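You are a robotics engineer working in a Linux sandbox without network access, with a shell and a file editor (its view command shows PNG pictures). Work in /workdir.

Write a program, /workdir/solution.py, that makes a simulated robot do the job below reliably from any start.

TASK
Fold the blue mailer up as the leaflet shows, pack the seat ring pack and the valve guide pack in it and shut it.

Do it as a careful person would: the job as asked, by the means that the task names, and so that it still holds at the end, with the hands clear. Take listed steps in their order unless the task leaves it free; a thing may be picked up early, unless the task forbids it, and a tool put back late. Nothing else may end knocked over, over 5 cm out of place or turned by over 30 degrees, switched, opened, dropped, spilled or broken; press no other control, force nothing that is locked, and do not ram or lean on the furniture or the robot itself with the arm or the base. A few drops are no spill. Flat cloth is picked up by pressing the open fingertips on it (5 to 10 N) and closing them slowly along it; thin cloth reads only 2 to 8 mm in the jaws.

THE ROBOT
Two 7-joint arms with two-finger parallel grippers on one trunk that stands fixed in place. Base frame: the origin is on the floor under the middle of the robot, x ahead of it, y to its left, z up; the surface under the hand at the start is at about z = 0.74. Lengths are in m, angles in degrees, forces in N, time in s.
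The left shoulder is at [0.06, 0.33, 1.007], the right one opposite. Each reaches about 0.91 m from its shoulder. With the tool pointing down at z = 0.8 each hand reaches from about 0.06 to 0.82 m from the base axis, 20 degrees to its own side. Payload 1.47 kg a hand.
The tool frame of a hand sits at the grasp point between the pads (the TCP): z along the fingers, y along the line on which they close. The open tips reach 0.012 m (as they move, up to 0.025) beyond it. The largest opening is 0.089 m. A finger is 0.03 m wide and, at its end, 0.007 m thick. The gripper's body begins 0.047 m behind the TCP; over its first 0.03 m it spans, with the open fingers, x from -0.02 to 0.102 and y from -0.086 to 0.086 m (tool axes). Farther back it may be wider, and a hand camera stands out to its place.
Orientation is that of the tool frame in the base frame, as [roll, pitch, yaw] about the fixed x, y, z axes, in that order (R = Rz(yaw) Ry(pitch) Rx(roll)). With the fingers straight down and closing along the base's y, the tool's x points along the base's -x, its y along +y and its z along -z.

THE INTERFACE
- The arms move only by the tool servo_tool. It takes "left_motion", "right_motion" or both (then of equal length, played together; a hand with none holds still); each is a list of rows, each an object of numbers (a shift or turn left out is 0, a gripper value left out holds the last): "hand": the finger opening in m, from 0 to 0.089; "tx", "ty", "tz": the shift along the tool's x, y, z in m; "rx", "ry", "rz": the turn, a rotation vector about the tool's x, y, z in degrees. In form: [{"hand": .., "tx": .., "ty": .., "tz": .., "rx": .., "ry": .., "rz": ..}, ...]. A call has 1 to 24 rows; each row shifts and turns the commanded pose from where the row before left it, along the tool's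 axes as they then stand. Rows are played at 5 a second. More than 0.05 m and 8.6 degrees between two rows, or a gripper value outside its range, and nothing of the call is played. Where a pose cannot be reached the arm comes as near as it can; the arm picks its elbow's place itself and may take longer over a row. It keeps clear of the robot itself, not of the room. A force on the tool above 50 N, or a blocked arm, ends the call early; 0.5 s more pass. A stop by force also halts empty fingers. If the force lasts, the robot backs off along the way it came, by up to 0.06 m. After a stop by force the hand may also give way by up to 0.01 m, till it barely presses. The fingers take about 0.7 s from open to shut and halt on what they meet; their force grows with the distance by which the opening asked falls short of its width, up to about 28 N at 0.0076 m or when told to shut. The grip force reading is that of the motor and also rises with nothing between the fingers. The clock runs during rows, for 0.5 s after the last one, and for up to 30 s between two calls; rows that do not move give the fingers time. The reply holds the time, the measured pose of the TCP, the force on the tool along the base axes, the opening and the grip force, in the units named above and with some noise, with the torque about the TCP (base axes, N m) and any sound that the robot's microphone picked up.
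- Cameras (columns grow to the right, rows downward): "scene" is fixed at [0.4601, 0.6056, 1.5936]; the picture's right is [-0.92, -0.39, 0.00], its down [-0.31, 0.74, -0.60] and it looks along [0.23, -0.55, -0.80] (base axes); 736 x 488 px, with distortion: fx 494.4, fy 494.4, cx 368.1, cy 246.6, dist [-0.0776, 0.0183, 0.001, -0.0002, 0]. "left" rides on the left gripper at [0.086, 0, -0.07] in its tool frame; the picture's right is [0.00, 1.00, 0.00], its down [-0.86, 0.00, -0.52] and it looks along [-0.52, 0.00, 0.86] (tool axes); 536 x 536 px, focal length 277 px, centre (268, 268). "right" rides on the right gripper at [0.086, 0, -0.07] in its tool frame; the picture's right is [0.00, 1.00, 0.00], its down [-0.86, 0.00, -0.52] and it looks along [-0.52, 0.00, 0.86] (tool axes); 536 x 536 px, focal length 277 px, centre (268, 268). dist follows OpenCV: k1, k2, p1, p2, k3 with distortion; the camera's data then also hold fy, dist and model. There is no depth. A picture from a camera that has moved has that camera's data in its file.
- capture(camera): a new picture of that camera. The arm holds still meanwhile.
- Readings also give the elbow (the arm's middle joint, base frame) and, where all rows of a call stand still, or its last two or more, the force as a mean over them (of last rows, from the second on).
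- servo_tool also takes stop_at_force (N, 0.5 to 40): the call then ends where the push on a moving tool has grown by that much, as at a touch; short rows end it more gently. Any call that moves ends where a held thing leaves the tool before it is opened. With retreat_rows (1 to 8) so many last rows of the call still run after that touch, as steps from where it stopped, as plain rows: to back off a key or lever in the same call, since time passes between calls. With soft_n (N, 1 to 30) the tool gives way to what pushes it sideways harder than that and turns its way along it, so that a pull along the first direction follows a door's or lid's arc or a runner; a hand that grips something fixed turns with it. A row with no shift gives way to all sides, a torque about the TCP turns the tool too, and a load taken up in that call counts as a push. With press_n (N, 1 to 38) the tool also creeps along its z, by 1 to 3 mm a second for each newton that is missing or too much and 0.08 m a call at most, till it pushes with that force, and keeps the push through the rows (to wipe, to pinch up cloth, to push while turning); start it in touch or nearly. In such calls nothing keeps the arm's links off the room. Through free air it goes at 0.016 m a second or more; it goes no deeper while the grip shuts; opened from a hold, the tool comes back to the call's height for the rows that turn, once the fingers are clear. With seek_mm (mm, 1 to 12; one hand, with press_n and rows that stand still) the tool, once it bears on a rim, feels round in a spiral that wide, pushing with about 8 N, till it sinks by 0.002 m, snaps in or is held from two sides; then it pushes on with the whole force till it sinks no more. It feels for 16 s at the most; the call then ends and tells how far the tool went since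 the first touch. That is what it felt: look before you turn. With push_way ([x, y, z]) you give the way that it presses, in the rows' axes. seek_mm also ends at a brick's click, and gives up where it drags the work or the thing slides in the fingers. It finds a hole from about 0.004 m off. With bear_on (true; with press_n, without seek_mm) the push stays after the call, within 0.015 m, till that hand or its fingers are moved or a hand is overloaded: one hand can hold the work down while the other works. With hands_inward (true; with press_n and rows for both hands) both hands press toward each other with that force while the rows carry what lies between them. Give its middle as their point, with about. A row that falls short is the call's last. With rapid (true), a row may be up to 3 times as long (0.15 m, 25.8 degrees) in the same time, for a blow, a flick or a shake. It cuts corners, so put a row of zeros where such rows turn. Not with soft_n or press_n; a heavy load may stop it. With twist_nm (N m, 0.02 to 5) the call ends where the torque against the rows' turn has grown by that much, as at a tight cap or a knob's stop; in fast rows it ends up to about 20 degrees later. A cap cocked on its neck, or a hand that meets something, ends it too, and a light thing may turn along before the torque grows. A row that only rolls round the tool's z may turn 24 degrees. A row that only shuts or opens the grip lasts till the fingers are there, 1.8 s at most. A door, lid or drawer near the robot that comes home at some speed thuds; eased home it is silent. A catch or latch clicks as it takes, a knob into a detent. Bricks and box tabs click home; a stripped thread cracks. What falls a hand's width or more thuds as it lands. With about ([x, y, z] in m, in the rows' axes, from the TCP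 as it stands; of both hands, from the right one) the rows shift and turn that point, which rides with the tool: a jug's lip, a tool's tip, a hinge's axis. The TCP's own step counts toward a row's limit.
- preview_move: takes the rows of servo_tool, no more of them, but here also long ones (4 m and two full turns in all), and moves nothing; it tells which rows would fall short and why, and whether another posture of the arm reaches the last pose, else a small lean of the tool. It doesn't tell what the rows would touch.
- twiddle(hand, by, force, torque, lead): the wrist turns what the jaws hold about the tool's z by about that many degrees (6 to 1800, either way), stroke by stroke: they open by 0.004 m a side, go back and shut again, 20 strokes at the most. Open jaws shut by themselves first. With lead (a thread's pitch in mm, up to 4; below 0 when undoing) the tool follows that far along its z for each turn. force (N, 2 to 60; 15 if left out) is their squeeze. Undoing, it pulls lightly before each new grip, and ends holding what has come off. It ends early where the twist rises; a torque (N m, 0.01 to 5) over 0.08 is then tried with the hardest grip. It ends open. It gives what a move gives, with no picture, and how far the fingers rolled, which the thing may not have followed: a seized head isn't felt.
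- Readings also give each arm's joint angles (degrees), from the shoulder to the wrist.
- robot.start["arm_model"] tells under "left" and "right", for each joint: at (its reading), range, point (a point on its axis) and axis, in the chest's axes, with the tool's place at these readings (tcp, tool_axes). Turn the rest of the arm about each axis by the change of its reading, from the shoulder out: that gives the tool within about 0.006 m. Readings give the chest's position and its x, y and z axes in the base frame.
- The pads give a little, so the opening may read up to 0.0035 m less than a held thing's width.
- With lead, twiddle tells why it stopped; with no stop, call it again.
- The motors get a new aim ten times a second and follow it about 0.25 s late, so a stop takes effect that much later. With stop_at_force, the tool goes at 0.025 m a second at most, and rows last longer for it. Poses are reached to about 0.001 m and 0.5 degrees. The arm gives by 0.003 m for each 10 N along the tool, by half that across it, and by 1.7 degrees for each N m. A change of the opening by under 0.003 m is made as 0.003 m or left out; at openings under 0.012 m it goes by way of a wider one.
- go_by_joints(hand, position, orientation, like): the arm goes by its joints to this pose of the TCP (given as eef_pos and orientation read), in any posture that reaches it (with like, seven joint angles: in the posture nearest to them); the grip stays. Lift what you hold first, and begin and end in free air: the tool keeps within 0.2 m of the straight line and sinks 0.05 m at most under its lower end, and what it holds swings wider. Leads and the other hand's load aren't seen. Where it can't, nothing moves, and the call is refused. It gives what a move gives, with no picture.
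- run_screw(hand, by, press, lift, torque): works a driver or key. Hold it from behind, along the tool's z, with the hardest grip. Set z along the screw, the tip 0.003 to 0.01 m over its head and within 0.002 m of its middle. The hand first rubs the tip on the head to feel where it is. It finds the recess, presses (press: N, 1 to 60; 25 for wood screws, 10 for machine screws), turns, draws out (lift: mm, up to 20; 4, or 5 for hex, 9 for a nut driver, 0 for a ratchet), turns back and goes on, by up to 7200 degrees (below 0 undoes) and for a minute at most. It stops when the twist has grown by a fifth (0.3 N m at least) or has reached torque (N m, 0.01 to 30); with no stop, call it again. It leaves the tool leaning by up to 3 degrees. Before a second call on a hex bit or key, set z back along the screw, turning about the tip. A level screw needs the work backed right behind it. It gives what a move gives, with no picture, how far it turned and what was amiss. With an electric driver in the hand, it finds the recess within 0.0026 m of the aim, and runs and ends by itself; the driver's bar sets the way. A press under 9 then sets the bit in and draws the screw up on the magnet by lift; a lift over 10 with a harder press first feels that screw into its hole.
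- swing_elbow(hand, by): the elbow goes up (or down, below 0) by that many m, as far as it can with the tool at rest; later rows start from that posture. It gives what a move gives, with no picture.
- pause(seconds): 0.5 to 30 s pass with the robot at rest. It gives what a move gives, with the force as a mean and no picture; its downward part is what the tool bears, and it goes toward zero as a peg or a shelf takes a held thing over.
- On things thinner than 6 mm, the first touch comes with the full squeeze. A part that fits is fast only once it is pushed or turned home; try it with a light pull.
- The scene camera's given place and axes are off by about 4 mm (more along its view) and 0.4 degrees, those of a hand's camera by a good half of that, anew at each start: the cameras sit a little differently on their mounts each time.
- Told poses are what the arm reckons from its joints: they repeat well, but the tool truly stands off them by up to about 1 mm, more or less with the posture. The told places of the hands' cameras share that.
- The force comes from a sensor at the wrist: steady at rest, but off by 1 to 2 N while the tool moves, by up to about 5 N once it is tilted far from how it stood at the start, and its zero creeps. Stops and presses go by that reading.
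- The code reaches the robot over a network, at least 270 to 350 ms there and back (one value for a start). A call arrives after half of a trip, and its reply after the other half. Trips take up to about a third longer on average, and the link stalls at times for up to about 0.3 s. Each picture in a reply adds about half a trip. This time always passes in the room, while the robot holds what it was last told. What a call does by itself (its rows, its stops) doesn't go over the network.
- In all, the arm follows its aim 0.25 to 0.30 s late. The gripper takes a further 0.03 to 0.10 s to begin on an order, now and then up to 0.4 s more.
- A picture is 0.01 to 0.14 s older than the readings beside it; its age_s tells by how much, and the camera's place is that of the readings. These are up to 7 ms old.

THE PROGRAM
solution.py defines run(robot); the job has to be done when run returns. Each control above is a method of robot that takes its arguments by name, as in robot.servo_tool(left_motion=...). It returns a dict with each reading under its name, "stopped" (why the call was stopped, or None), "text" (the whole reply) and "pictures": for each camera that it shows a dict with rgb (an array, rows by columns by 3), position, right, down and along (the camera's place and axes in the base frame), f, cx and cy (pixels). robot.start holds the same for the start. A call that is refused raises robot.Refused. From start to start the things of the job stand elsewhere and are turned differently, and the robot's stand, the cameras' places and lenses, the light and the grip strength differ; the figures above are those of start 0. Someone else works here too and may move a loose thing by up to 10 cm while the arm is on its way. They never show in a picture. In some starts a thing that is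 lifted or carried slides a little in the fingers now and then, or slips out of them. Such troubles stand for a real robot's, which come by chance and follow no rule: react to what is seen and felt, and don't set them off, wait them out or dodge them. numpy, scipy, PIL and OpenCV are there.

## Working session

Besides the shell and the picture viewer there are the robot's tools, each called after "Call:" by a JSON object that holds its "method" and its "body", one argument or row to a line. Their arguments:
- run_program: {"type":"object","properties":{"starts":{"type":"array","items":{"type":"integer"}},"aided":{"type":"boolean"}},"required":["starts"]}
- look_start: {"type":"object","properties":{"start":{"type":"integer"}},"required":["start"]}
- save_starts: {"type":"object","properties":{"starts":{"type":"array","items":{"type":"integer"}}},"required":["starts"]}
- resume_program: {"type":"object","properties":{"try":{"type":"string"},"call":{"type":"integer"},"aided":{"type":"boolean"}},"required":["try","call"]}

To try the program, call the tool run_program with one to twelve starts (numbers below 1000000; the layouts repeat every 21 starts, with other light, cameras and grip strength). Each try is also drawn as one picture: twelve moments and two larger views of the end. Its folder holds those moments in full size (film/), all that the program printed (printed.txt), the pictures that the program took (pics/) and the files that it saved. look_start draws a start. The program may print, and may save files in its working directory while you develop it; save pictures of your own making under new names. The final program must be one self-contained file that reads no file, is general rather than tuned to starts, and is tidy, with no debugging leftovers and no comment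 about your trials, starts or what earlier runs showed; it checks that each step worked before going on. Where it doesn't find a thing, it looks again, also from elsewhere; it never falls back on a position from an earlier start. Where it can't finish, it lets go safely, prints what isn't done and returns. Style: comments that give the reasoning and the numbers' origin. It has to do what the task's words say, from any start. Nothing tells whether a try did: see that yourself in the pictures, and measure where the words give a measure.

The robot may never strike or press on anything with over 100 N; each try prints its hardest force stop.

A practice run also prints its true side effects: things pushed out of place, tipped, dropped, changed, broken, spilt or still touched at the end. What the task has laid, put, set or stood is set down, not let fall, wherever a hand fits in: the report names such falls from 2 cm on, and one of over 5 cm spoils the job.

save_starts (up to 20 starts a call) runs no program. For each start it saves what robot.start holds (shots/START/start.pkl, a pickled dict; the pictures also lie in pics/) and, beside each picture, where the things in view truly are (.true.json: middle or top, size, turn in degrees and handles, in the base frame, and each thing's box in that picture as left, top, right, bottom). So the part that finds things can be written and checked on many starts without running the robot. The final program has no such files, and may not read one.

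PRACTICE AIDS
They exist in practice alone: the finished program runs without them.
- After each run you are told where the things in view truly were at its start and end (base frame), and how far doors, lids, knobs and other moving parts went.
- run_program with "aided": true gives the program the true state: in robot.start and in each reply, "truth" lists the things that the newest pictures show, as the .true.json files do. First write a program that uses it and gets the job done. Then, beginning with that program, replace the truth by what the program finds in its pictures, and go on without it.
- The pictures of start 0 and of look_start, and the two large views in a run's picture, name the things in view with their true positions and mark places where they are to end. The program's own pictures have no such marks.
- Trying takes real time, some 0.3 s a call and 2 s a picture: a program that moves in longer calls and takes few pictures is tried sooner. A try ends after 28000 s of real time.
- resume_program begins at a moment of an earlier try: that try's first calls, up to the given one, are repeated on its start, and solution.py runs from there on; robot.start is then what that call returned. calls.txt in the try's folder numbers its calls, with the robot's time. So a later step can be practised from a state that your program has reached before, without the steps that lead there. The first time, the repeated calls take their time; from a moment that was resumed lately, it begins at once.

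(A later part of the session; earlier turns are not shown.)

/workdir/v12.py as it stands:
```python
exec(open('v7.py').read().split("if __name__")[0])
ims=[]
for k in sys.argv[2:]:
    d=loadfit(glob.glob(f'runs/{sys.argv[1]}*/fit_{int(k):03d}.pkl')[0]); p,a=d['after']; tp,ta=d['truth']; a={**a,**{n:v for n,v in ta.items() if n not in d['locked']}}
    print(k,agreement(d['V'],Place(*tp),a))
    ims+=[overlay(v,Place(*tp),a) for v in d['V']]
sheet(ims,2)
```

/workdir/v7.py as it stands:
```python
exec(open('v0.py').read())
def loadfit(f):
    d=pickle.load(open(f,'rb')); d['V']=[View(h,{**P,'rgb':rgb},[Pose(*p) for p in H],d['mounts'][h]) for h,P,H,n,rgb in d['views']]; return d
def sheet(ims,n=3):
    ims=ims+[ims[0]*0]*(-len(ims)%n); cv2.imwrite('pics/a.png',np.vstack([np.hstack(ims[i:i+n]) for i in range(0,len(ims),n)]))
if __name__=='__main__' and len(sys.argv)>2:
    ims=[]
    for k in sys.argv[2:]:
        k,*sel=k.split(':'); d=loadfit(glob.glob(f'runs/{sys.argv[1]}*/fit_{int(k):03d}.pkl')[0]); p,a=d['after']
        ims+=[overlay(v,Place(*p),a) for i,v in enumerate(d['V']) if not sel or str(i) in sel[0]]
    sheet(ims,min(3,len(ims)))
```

View /workdir/pics/a.png

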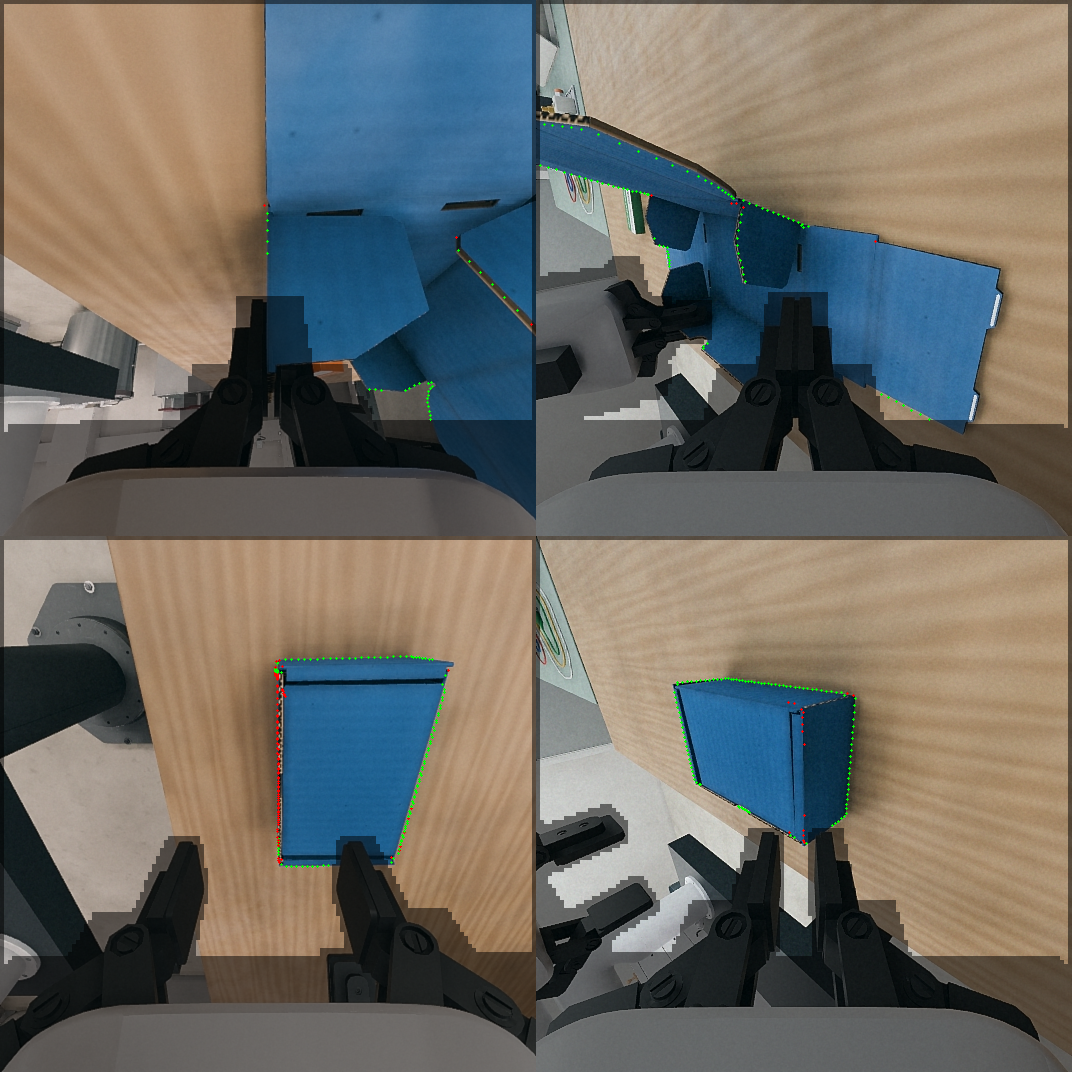

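```bash
cd /workdir; sed -n '/STEP 9/,/STEP 11/p' runs/036_start14/trace.txt | grep -v "retire\|^#   fit" | cut -c1-215
```

```text
# STEP 9 the right side wall call 168 t391
171 t401 approach R [97.6, -166.1, 264.4] w0.0 [0.2, -0.1, -0.2] [6,20,0,91,47,76,-12] B [-0.2, 0.2] -0/0 RFE=91 LBE=88 front=84 LFE=92 back=71 RBE=89
172 t403 approach R [127.3, -163.2, 92.5] w0.0 [0.1, 0.2, -0.4] [6,38,2,92,51,63,-25] B [-0.2, 0.2] -0/0 RFE=91 LBE=88 front=84 LFE=92 back=72 RBE=89
175 t408 straighten_back R [53.9, -102.2, 119.0] w0.0 [1.0, -0.4, -0.1] [10,24,6,109,55,55,-24] B [-0.6, 1.6] -1/1 RFE=91 LBE=88 front=86 LFE=92 back=93 lid=3 RW=5 RBE=89
176 t410 straighten_back R [112.2, -103.0, 102.5] w0.0 [0.1, -0.1, 0.0] [11,36,3,94,53,59,-21] B [0.4, 1.6] -1/0 RFE=91 LBE=88 front=85 LFE=92 back=83 RBE=89
177 t412 straighten_back R [111.9, -162.9, 103.0] w0.0 [-0.1, -0.3, -0.4] [6,34,1,96,52,63,-25] B [0.4, 1.6] -1/0 RFE=91 LBE=88 front=85 LFE=92 back=83 RBE=89
180 t419 approach R [-0.5, -234.5, 264.9] w0.0 [-0.3, -0.4, -0.5] [5,-3,-6,120,49,73,-21] B [0.4, 1.6] -1/0 RFE=91 LBE=88 front=85 LFE=92 back=81 RBE=89
181 t421 approach R [1.1, -234.6, 70.7] w0.0 [0.4, -0.0, 0.1] [-1,17,2,128,61,55,-45] B [0.4, 1.6] -1/0 RFE=91 LBE=88 front=84 LFE=92 back=80 RBE=89
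184 t424 fold_side L [-59.4, 39.4, 45.3] w3.0 [-0.3, -1.3, -0.1] [12,6,8,146,89,30,26] R [-0.0, -225.3, 13.2] w0.0 [-0.2, -0.1, 0.1] [0,25,4,127,67,49,-52] B [-0.5, 0.5] -0/8 RFE=91 LBE=88 LO=4 front=76 LFE=92 back=
185 t425 fold_side R [0.7, -190.5, 10.6] w0.0 [0.8, -1.1, 1.8] [2,26,6,126,70,46,-51] B [0.5, 0.4] -0/8 RFE=91 LBE=88 LO=4 front=75 LFE=92 back=80 RBE=89
186 t427 fold_side L [-53.8, 35.5, 32.5] w3.0 [-0.3, -0.6, 0.4] [15,10,6,140,61,30,57] R [0.1, -190.7, 16.5] w0.0 [-0.3, -0.5, -0.6] [2,25,6,127,70,48,-52] B [0.5, 0.4] -0/0 RFE=91 LBE=88 front=87 RO=13 RT=7 RI=6 LF
187 t430 fold_side R [4.0, -108.1, 87.2] w44.8 [-0.4, -0.9, 0.0] [9,12,16,138,131,34,-85] B [0.5, 1.4] -0/0 RFE=90 LBE=88 front=88 RO=85 RT=5 RI=5 LFE=92 back=80 RBE=89
188 t436 fold_side R [5.0, -83.5, 76.8] w42.5 [-0.4, -1.7, 2.7] [12,16,17,135,136,33,-89] B [0.5, 1.4] -0/0 RFE=90 LBE=88 front=88 RO=90 RT=21 RI=13 LFE=92 back=80 RBE=90
189 t442 fold_side R [4.2, -75.7, 59.3] w44.8 [-0.4, 0.0, 3.6] [14,19,16,132,139,29,-93] B [0.5, 1.4] -0/0 RFE=90 LBE=88 front=88 RO=90 RT=56 RI=12 LFE=92 back=80 RBE=90
190 t448 fold_side R [4.4, -75.8, 53.1] w35.9 [-0.4, -0.3, 4.7] [23,20,14,124,145,9,-100] B [0.5, 1.4] -0/0 RFE=90 LBE=88 front=87 RO=89 RT=83 RI=16 LFE=92 back=81 RBE=94
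191 t454 fold_side R [4.5, -71.4, 42.9] w28.5 [-0.4, 0.2, 2.6] [53,32,-7,104,150,-21,-104] B [0.5, 0.4] -0/0 RFE=90 LBE=88 front=87 RO=90 RT=84 RI=55 LFE=92 back=82 RBE=93
192 t456 fold_side R [5.0, -68.8, 23.7] w32.6 [-0.0, -0.2, 1.5] [55,41,-7,94,146,-32,-102] B [0.5, 0.4] -0/0 RFE=90 LBE=88 front=88 RO=89 RT=89 RI=64 LFE=92 back=83 RBE=90
#    ! 193 stopped in row 8 (right hand): the held thing left the tool; the commanded pose is now the measured one
193 t459 fold_side R [4.9, -79.1, 26.5] w15.2 [0.1, -0.5, -0.2] [55,39,-7,96,146,-31,-102] B [0.5, 0.4] -0/0 RFE=90 LBE=88 front=88 RO=90 RT=75 RI=104 LFE=92 back=82 RBE=89
#   FAILED: stopped in row 8 (right hand): the held thing left the tool; the commanded pose is now the measured one
194 t461 fold_side R [4.0, -80.2, 26.7] w9.6 [1.2, 0.2, -0.1] [55,39,-7,97,146,-31,-102] B [-0.5, 0.5] -0/0 RFE=90 LBE=88 front=88 RO=90 RT=76 RI=104 LFE=92 back=82 RBE=90
195 t462 fold_side R [4.0, -80.2, 27.3] w28.5 [0.2, -0.5, -0.1] [55,39,-7,97,146,-31,-102] B [0.5, 0.4] -0/0 RFE=90 LBE=88 front=88 RO=90 RT=76 RI=103 LFE=92 back=82 RBE=89
196 t464 fold_side R [-8.7, -81.1, 91.8] w28.5 [-0.4, -0.3, -0.2] [52,31,-2,98,146,-38,-106] B [0.5, 0.4] -0/0 RFE=90 LBE=88 front=88 RO=90 RT=76 RI=103 LFE=92 back=82 RBE=89
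197 t465 fold_side R [0.6, -81.1, 72.0] w0.0 [-0.0, -0.4, -0.5] [28,31,16,97,156,-32,-120] B [0.5, 0.4] -0/0 RFE=90 LBE=88 front=88 RO=90 RT=76 RI=103 LFE=92 back=82 RBE=89
#    ! 198 heard: click, click
198 t468 fold_side R [0.6, -78.9, 66.3] w0.0 [-3.1, -1.9, 16.1] [26,32,19,98,152,-31,-117] B [0.5, 1.4] -0/0 RFE=90 LBE=88 front=88 RO=90 RT=80 RI=99 LFE=92 back=86 RBE=90
199 t469 fold_side R [-24.5, -94.4, 121.3] w0.0 [-0.1, -0.2, -0.1] [21,23,24,102,156,-36,-119] B [-0.5, 0.5] -0/0 RFE=89 LBE=88 front=88 RO=90 RT=80 RI=99 LFE=92 back=88 RBE=89
# STEP 10 the left side wall call 201 t469
202 t472 release L [-54.2, 35.8, 32.0] w30.0 [-0.0, -0.4, -0.5] [15,10,6,140,60,30,57] B [-0.7, 0.7] -0/0 LBE=88 LFE=92
203 t473 release L [-57.4, 80.3, 109.4] w30.0 [-0.1, -0.4, -0.5] [11,-4,2,143,46,42,67] B [-0.7, 0.7] -0/0 LBE=88 LFE=92
208 t485 approach R [-60.3, -68.7, 264.8] w0.0 [0.3, -0.2, -0.3] [31,-9,1,125,32,48,102] B [-0.7, 0.7] -0/0 LBE=88 LFE=92
209 t487 approach R [-59.7, -70.2, 92.1] w40.3 [-0.1, 0.0, -0.2] [32,7,4,135,54,26,77] B [-0.7, 0.7] -0/0 LBE=88 LFE=92
212 t489 hold_front R [-53.8, -50.5, 56.7] w40.3 [0.3, -0.1, -0.1] [32,16,5,130,57,26,76] B [-0.6, 0.4] -0/0 LBE=88 LFE=92
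213 t491 hold_front R [-53.2, -34.9, 31.2] w40.3 [-0.1, -0.2, 0.0] [32,21,7,127,61,23,73] B [-0.6, 0.4] -0/0 LBE=88 LFE=92
214 t493 hold_front R [-53.2, -34.7, 30.5] w3.0 [-0.1, -0.1, 0.0] [32,21,7,127,61,23,72] B [0.4, 0.4] -0/0 LBE=88 LFE=92
215 t495 carry R [-54.3, -107.3, 30.5] w3.0 [-0.4, -0.4, -0.5] [26,15,5,134,63,26,64] B [-0.8, -72.6] -0/0 LBE=88 LFE=92
216 t498 approach L [-0.4, 234.5, 263.9] w30.0 [0.2, -1.3, -0.5] [-6,-2,-6,118,46,79,-27] B [-0.2, 1.0] 0/0 LBE=88 LFE=92
217 t500 approach L [0.2, 235.5, 71.1] w0.0 [0.7, -1.5, 0.0] [-10,17,2,127,54,60,-48] B [-0.2, 1.0] 0/0 LBE=88 LFE=92
220 t503 fold_side L [-0.2, 225.8, 13.2] w0.0 [-0.2, -1.3, -0.1] [-10,25,3,127,60,54,-54] R [-52.5, -39.3, 45.7] w3.0 [0.2, -0.0, -0.8] [21,13,5,136,74,33,51] B [1.4, -0.2] -0/8 LBE=88 LFE=92
221 t504 fold_side L [0.1, 190.3, 9.1] w0.0 [-0.1, -1.4, -0.5] [-7,25,6,128,63,50,-53] B [1.4, -0.2] -0/8 LBE=88 LFE=92
222 t505 fold_side L [-0.1, 191.0, 16.2] w0.0 [0.3, -0.8, -1.2] [-8,24,6,128,63,52,-54] R [-52.4, -35.1, 31.3] w3.0 [0.3, -0.9, 0.0] [26,15,5,135,64,26,63] B [1.4, -0.2] -0/1 LI=6 LT=7 LBE=88 LO=13 LFE=92
223 t509 fold_side L [3.7, 107.8, 87.0] w45.5 [-0.8, -0.9, 0.7] [-2,8,16,144,119,40,-82] B [0.4, -0.2] -0/1 LI=5 LT=5 LBE=89 LO=86 LFE=92
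224 t514 fold_side L [4.9, 83.0, 76.5] w42.9 [0.0, 0.0, 2.4] [0,12,17,142,124,39,-85] B [0.4, -0.2] -0/0 LI=13 LT=22 LBE=90 LO=90 LFE=92
225 t520 fold_side L [5.0, 76.5, 58.5] w46.2 [-0.4, -1.5, 3.6] [3,14,18,140,128,34,-90] B [0.4, -0.2] -0/0 LI=12 LT=56 LBE=90 LO=90 LFE=92
226 t526 fold_side L [4.4, 76.7, 51.5] w35.5 [-1.3, -0.7, 2.7] [10,14,18,134,134,14,-95] B [0.4, -0.2] -0/0 LI=8 LT=91 LBE=90 LO=90 LFE=92
227 t531 fold_side L [4.5, 72.3, 42.9] w30.0 [-1.1, -0.5, 4.5] [48,24,-8,117,147,-14,-106] B [0.4, -0.2] -0/0 LI=34 LT=100 LBE=90 LO=90 LFE=90
228 t534 fold_side L [4.9, 68.8, 24.3] w33.7 [-1.0, 0.8, 4.1] [56,33,-14,108,148,-23,-106] B [0.4, -0.2] -0/0 LI=49 LT=99 LBE=90 LO=90 LFE=90
229 t536 fold_side L [5.1, 78.5, 26.3] w17.0 [-0.9, -1.1, 0.4] [56,31,-14,110,147,-22,-105] B [1.4, 0.8] -0/0 LI=91 LT=78 LBE=89 LO=89 LFE=89
230 t537 fold_side L [4.7, 81.4, 26.2] w9.6 [-1.5, 0.1, 0.4] [56,31,-14,111,146,-22,-106] B [1.4, 0.8] -0/1 LI=104 LT=76 LBE=90 LO=90 LFE=90
231 t539 fold_side L [4.8, 81.4, 26.2] w28.5 [-1.1, 0.2, 0.9] [56,31,-14,111,146,-22,-105] B [0.4, -0.2] -0/1 LI=99 LT=80 LBE=89 LO=90 LFE=89
#    ! 232 heard: click, click
232 t541 fold_side L [-8.7, 79.4, 92.5] w28.5 [-1.3, 0.3, 0.8] [52,22,-8,111,147,-31,-110] B [0.4, -0.2] -0/1 LI=99 LT=80 LBE=90 LO=90 LFE=90
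233 t542 fold_side L [0.1, 79.1, 71.9] w0.0 [-0.8, -0.3, 0.4] [18,23,16,109,164,-26,-133] B [1.4, 0.8] -0/1 LI=99 LT=80 LBE=90 LO=90 LFE=90
234 t544 fold_side L [1.3, 78.5, 66.4] w0.0 [-1.6, 0.8, 15.5] [15,24,20,109,159,-25,-128] B [0.4, -0.2] -0/0 LI=99 LT=80 LBE=90 LO=90 LFE=90
235 t546 fold_side L [-24.7, 93.1, 121.4] w0.0 [-0.9, 0.1, 0.6] [4,16,32,113,162,-32,-131] B [1.4, -0.2] -0/1 LI=99 LT=81 LBE=90 LO=90 LFE=90
# STEP 11 packing the seat ring pack call 237 t546
```

```bash
cd /workdir; sed -n '/STEP 11/,/STEP 12/p;/STEP 16/,$p' runs/036_start0/trace.txt | grep -v "retire\|^#   fit" | cut -c1-200;  grep "fold_side" runs/036_start0/trace.txt | grep -o "^[0-9]* \|\[[-0-9,]*\]" | tr '\n' ' '
```

```text
# STEP 11 packing the seat ring pack call 243 t569
244 t572 release R [-53.6, -34.1, 29.9] w30.1 [-1.4, 0.3, 0.5] [22,21,6,127,57,28,67] B [-0.4, -1.1] -1/0
245 t573 release R [-57.4, -79.0, 107.5] w30.1 [-1.4, 0.4, 0.5] [20,7,1,131,46,39,74] B [-0.4, -1.1] -1/0
249 t586 approach L [15.0, 279.1, 253.7] w0.0 [0.1, -0.2, 0.6] [8,5,-3,103,0,72,6] B [-0.4, -1.1] -1/0
250 t588 approach R [7.1, -281.4, 253.0] w30.1 [0.3, 0.9, 0.0] [9,5,-3,103,0,73,5] B [-0.4, -1.1] -1/0
251 t590 approach L [14.0, 278.5, 250.1] w88.4 [0.2, 0.4, 0.2] [8,5,-3,105,0,70,6] R [6.0, -281.2, 249.4] w87.7 [0.3, 1.1, -0.2] [9,5,-3,105,0,70,6] B [-0.4, -1.1] -1/0
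256 t599 approach L [34.2, 366.5, 269.9] w88.4 [-0.1, -0.6, 0.3] [-4,20,1,81,-2,92,-9] B [-0.4, -1.1] -1/0
257 t601 approach L [45.2, 367.1, 66.9] w72.0 [0.1, -0.2, 0.0] [-4,30,0,98,-3,63,-8] B [-0.4, -1.1] -1/0
259 t603 put_in L [44.2, 366.7, 8.3] w72.0 [-0.0, -0.1, 1.0] [-4,36,0,100,-2,56,-8] B [-0.4, -1.1] -1/0
260 t604 put_in L [44.4, 366.1, 7.8] w48.1 [-0.2, -0.3, 0.5] [-4,36,0,100,-2,57,-8] B [-0.4, -1.1] -1/0
261 t606 put_in L [44.5, 366.5, 7.3] w41.9 [-0.2, -0.4, 0.7] [-4,36,0,100,-2,57,-8] B [-0.4, -1.1] -1/0
262 t608 put_in L [44.2, 366.7, 31.9] w41.9 [0.2, -0.4, -0.2] [-4,33,0,99,-2,60,-8] B [-0.4, -1.1] -1/0
263 t613 put_in L [-50.0, 219.6, 102.1] w41.9 [-0.2, 0.4, -0.2] [-2,-1,18,140,-13,32,-132] B [-0.4, -1.1] -1/0
264 t616 put_in L [1.9, 15.3, 97.2] w41.9 [0.3, -0.5, -0.9] [12,23,25,110,-25,41,-127] B [-0.4, -1.1] -1/0
265 t618 put_in L [2.4, 15.1, 26.8] w41.9 [0.0, 0.1, -1.1] [15,31,21,111,-32,33,-122] B [-0.4, -1.1] -1/0
266 t619 put_in L [2.7, 14.4, 13.4] w41.9 [-0.1, 0.4, -0.9] [15,33,20,111,-33,32,-120] B [-0.4, -1.1] -1/0
267 t621 put_in L [2.6, 14.4, 14.3] w47.2 [-0.2, 0.0, -0.2] [15,33,20,111,-33,32,-120] B [-0.4, -1.1] -1/0
   bearing left [0.8, -0.5, 2.1]
268 t623 put_in L [2.1, 14.2, 79.7] w47.2 [0.1, -0.0, -0.1] [12,25,24,110,-27,39,-125] B [-0.4, -1.1] -1/0
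269 t625 put_in L [1.2, -21.8, 10.9] w0.0 [-0.2, 0.1, 0.0] [19,36,20,105,-34,35,-118] B [-0.4, -1.1] -1/0
270 t627 put_in L [1.6, 7.1, 10.9] w0.0 [0.2, -0.6, 0.2] [16,34,20,110,-34,33,-119] B [-0.4, -1.1] -1/0
271 t629 put_in L [1.7, 0.5, 91.6] w0.0 [-0.1, 0.1, -0.4] [13,26,26,108,-27,42,-125] B [-0.4, -1.1] -1/0
272 t630 put_in L [-40.0, 5.2, 129.8] w0.0 [-0.2, 0.0, 0.2] [11,16,29,115,-22,44,-126] B [-0.4, -1.1] -1/0
# STEP 12 packing the valve guide pack call 274 t630
# STEP 16 shutting the lid call 363 t821
368 t836 approach R [5.1, -128.1, 264.7] w0.0 [-2.1, 0.5, 0.5] [10,6,-5,109,46,69,-14] B [-0.7, -1.1] -0/0 RW=90 LW=89 tuck=65
369 t837 approach R [4.8, -127.5, 109.4] w16.0 [-2.9, 0.5, 0.3] [5,18,2,118,55,54,-31] B [-0.7, -1.1] -0/0 RW=90 LW=89 tuck=65
372 t840 pin R [5.7, -87.1, 65.6] w16.0 [-2.1, 0.0, 0.5] [8,24,4,117,59,47,-33] B [-0.1, -0.5] -0/0 RW=90 LW=89 tuck=65
373 t842 pin R [5.7, -86.5, 54.8] w16.7 [-6.3, -1.3, 10.2] [7,26,5,116,61,47,-35] B [0.9, -0.5] -0/0 RW=90 LW=89 tuck=65
374 t845 approach L [-4.4, 28.9, 252.0] w22.0 [-0.2, 0.0, 0.3] [48,19,-19,85,6,76,118] R [6.1, -86.3, 54.8] w16.7 [-5.6, -0.9, 10.0] [7,26,5,116,61,47,-36] B [0.9, 0.5] -0/0 RW=90 LW=89 tuck=65
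375 t846 approach L [19.4, 12.0, 209.3] w88.0 [-0.0, -0.2, 0.9] [46,27,-18,84,8,70,117] R [6.2, -86.3, 54.8] w16.7 [-5.0, -0.4, 9.4] [7,26,5,116,61,47,-36] B [0.9, 0.5] -0/0 RW=90 LW=89 tuck=65
376 t849 close_lid L [19.8, 10.9, 139.1] w88.0 [0.3, 0.1, 0.4] [46,30,-17,90,9,60,116] R [6.2, -86.3, 54.7] w16.7 [-4.7, -0.5, 9.7] [7,26,5,116,61,47,-36] B [0.9, 0.5] -0/0 RW=90 LW=89 tuck=65
377 t852 close_lid L [-45.1, 9.9, 115.2] w88.4 [0.2, -0.0, 3.4] [45,28,-14,96,13,66,116] R [6.2, -86.3, 54.7] w16.7 [-4.6, -0.7, 9.4] [7,26,5,116,61,47,-36] B [0.9, 0.5] -0/0 back=91 RW=90 LW=89 lid=4
378 t854 close_lid L [-25.0, 10.2, 111.1] w46.4 [0.3, -0.6, 1.9] [44,32,-14,89,14,70,115] R [6.3, -86.0, 54.7] w16.7 [-4.2, -0.4, 9.2] [7,26,5,116,61,47,-36] B [-0.1, 0.5] 1/0 back=91 RW=90 LW=89 lid=
379 t857 close_lid L [-19.3, 10.2, 95.9] w36.4 [-3.4, 0.6, 2.7] [60,18,-24,120,-10,28,137] R [6.6, -86.0, 54.7] w16.7 [-3.6, 0.0, 9.1] [7,26,5,116,61,46,-35] B [0.9, 0.5] 1/0 back=91 RW=90 LW=89 lid=5
380 t860 close_lid L [-24.8, 9.3, 81.5] w35.3 [-1.8, -0.2, 2.5] [73,20,-37,128,-27,15,156] R [6.7, -86.0, 54.7] w16.7 [-3.5, 0.1, 9.0] [7,26,5,116,61,46,-35] B [0.9, 0.5] 1/0 back=91 RW=90 LW=89 lid=6
381 t861 close_lid L [-39.9, 10.5, 90.2] w64.1 [3.4, 0.9, 2.6] [48,24,-14,106,8,50,120] R [6.7, -86.1, 54.7] w16.7 [-3.5, 0.0, 8.9] [7,26,5,116,61,46,-35] B [0.9, 0.5] 1/0 back=91 RW=90 LW=89 lid=62 t
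382 t864 close_lid L [-58.9, 10.3, 66.2] w64.1 [1.2, 0.8, 3.0] [49,24,-14,111,8,46,121] R [6.7, -86.0, 54.7] w16.7 [-3.5, -0.1, 9.0] [7,26,5,116,61,46,-35] B [0.9, 0.5] 1/0 back=91 RW=90 LW=89 lid=85 
383 t866 close_lid L [-60.3, 9.2, 59.8] w64.1 [1.1, -0.1, 2.8] [49,24,-14,112,8,45,121] R [6.7, -86.0, 54.7] w16.7 [-3.1, 0.0, 8.9] [7,26,5,116,61,46,-35] B [0.9, 0.5] 1/0 back=91 RW=90 LW=89 lid=90 t
384 t868 close_lid L [-60.6, 10.3, 78.9] w63.5 [0.1, -0.4, 0.3] [49,22,-14,111,7,48,121] R [6.9, -85.9, 54.8] w16.7 [-3.4, 0.1, 8.8] [7,26,5,116,61,46,-35] B [0.9, 0.5] 1/0 back=91 RW=90 LW=89 lid=90 
385 t869 close_lid L [-60.6, 11.0, 158.8] w63.5 [-0.2, 0.0, 0.5] [50,16,-15,106,5,59,123] R [6.9, -85.9, 54.8] w16.7 [-3.2, -0.1, 8.9] [7,26,5,116,61,46,-35] B [0.9, 0.5] 1/0 back=91 RW=90 LW=89 lid=9
386 t871 unpin R [5.3, -133.8, 119.7] w16.0 [-2.3, 0.8, 0.4] [4,17,2,118,54,55,-30] B [0.9, 0.5] 1/0 back=91 RW=90 LW=89 lid=90 tuck=90
#   FAILED: the mailer is not seen where it should be
#    truth place used
#   clear_hands 388 None
389 t877 release L [-61.0, 11.4, 164.3] w83.5 [-0.0, -0.2, 0.4] [50,16,-15,106,5,59,123] B [0.0, 0.0] 0/0 back=91 RW=90 LW=89 lid=90 tuck=90
390 t878 release L [-60.7, 11.2, 213.2] w83.2 [0.1, -0.5, -0.2] [50,13,-15,101,4,66,124] B [0.0, 0.0] 0/0 back=91 RW=90 LW=89 lid=90 tuck=90
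393 t883 release R [1.6, -134.8, 119.9] w36.0 [-2.1, 0.9, 0.2] [4,17,2,118,54,55,-30] B [0.0, 0.0] 0/0 back=91 RW=90 LW=89 lid=90 tuck=90
394 t884 release R [1.2, -168.5, 156.4] w36.0 [-2.2, 0.9, 0.5] [2,13,-1,117,50,61,-28] B [0.0, 0.0] 0/0 back=91 RW=90 LW=89 lid=90 tuck=90
# END 396 t889
190  [13,14,10,136,85,28,32] [-4,30,3,118,61,53,-49] 191  [-2,31,5,118,63,50,-48] 192  [18,18,5,130,57,31,62] [-2,30,6,118,64,51,-48] 193  [3,16,16,133,120,35,-80] 194  [5,19,17,131,125,34,-84] 195  [8,22,16,128,128,30,-87] 196  [16,22,16,122,128,10,-88] 197  [27,34,18,104,123,-25,-88] 198  [33,42,17,94,123,-37,-92] 199  [32,41,17,97,123,-36,-91] 200  [32,41,17,97,123,-36,-92] 201  [32,41,17,97,123,-36,-92] 202  [27,34,24,97,128,-42,-99] 203  [9,37,35,94,141,-36,-115] 204  [9,37,35,95,140,-35,-114] 205  [5,29,38,98,148,-39,-120] 226  [-8,30,2,117,57,56,-50] [16,20,8,127,66,34,56] 227  [-6,31,5,118,59,53,-48] 228  [-7,30,5,118,60,54,-49] [22,21,6,127,57,28,67] 229  [-2,14,16,136,114,38,-78] 230  [0,17,17,134,119,37,-81] 231  [2,20,17,132,122,32,-85] 232  [10,20,17,127,123,13,-86] 233  [21,30,21,111,120,-22,-87] 234  [26,38,20,104,117,-34,-87] 235  [25,36,20,105,117,-33,-87] 236  [25,36,20,106,117,-33,-88] 237  [25,36,20,106,117,-33,-88] 238  [19,30,28,105,125,-40,-98] 239  [0,34,40,100,139,-34,-117] 240  [0,35,40,101,138,-33,-116] 241  [-7,26,46,104,147,-37,-123] 
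```

```bash
cd /workdir; sed -n '111,130p' ops.py; sed -n '/STEP 12/,/STEP 13/p' runs/036_start0/trace.txt | grep "put_in" | cut -c1-120; python3 v12.py 036_start0 274 299; ls runs/036_start14/pics | tail -8; python3 - <<'E'
import cv2,glob,numpy as np
a=cv2.imread('/workdir/pics/a.png'); f=sorted(glob.glob('/workdir/runs/036_start14/film/*'))
print(f[-4:])
E
```

```text
def pack_in(b,H,name,w0,v):
    t=PACKS[name]; o,B=b.o.copy(),b.B.copy()
    spin=(SGN[H]*t['yaw']-20)%180+20
    c=B.T@(A(*t['centre'])-o)*1000*[1,SGN[H],0]
    R=lambda s: RZ(s)@lean(0,12,0); wo=w0+0.03
    yb=SGN[H]*np.degrees(np.arctan2(B[1,0],B[0,0])); spin-=yb
    P=lambda z,w: at(b,H,c+[0,0,z],R(spin),w)
    carry=[at(b,H,A(c[0],c[1],100)*(1-f)+A(-50,220,100)*f,R(spin+(min(spin,20)-spin)*f),w0) for f in np.linspace(0,1,4)]+[at(b,H,[-50,v+20,100],R(0),w0),at(b,H,[2,v,95],R(0),w0)]
    transit(b,H,[P(60,wo),P(7,wo)]+carry)
    b.go(**{H:P(7,wo)},step=0.015); b.go(**{H:P(7,w0+0.006)}); b.go(**{H:cur(b,H,w0-0.006)},still=2); b.st('grip',(H,)); log(b.last[H+'_width'],b.last[H+'_gripper_force'])
    W=lambda p:(p[0],p[1],w0-0.006)
    b.go(**{H:W(P(30,w0))},still=3); b.st('lift',(H,)); log(J(b,H))
    b.go(**{H:[W(p) for p in carry]}); b.st('over',(H,)); log(J(b,H))
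    b.go(**{H:W(at(b,H,[2,v,25],R(0),w0))},step=0.02); b.go(**{H:W(at(b,H,[2,v,11],R(0),w0))},step=0.005,still=1); b.st('down',(H,))
    b.go(**{H:cur(b,H,w0+0.005)},still=1); b.go(**{H:up(cur(b,H),60)},step=0.02); b.st('up',(H,))
def shove(b,H):
    R=lean(0,12,0)
    b.go(**{H:at(b,H,[2,0,70],R,0)}); b.go(**{H:[at(b,H,[2,-22,50],R),at(b,H,[2,-22,11],R)]},step=0.015)
    b.go(**{H:at(b,H,[2,11,11],R)},step=0.008,still=1); b.st('shoved',(H,))
    b.go(**{H:[at(b,H,[2,5,14],R),at(b,H,[2,5,100],R),at(b,H,[-60,5,130],R)]})
287 t658 put_in R [27.5, -250.9, 8.0] w80.5 [0.9, 1.2, 0.3] [13,33,-1,106,-10,50,-35] B [-1.3, -0.6] 1/0
288 t660 put_in R [27.1, -251.6, 7.7] w56.3 [0.6, 0.9, -0.3] [13,32,-1,106,-10,51,-35] B [-1.3, -0.6] 1/0
289 t662 put_in R [27.0, -251.8, 6.7] w50.0 [0.8, 0.9, -0.3] [13,32,-1,106,-10,51,-35] B [-1.3, -0.6] 1/0
290 t663 put_in R [26.2, -251.0, 32.4] w50.0 [0.8, 1.2, -1.5] [13,30,0,106,-10,54,-35] B [-1.3, -0.6] 1/0
291 t669 put_in R [-49.8, -61.3, 100.1] w50.0 [0.5, 1.3, -1.3] [16,11,18,125,-19,36,-128] B [-1.3, -0.6] 1/0
292 t670 put_in R [2.0, -14.8, 95.0] w50.0 [0.2, 1.4, -1.8] [19,23,18,110,-22,40,-129] B [-1.3, -0.6] 1/0
293 t672 put_in R [2.2, -14.5, 25.9] w50.0 [0.6, 1.5, -1.6] [21,31,15,111,-28,32,-124] B [-1.3, -0.6] 1/0
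294 t674 put_in R [2.5, -14.4, 12.1] w50.0 [0.3, 1.9, -0.4] [22,32,12,111,-27,30,-124] B [-1.3, -0.6] 1/0
295 t675 put_in R [2.4, -14.6, 12.1] w54.4 [0.1, 1.5, 0.0] [22,32,12,111,-27,30,-124] B [-1.3, -0.6] 1/0
296 t677 put_in R [2.1, -15.0, 77.5] w54.4 [0.5, 1.7, -0.4] [20,25,16,110,-23,38,-128] B [-1.3, -0.6] 1/0
297 t679 put_in R [-40.5, -5.2, 130.6] w54.4 [0.4, 1.6, -0.4] [20,15,20,114,-19,43,-128] B [-1.3, -0.6] 1/0
#   fit 299 put_in  296/315 err [-1.3, 0.3] -0.5
274 (np.int64(324), np.int64(353))
299 (np.int64(299), np.int64(321))
277_right.json
277_right.png
287_left.json
287_left.png
288_right.json
288_right.png
293_left.json
293_left.png
['/workdir/runs/036_start14/film/08_313s.png', '/workdir/runs/036_start14/film/09_401s.png', '/workdir/runs/036_start14/film/10_498s.png', '/workdir/runs/036_start14/film/11_602s.png']
```

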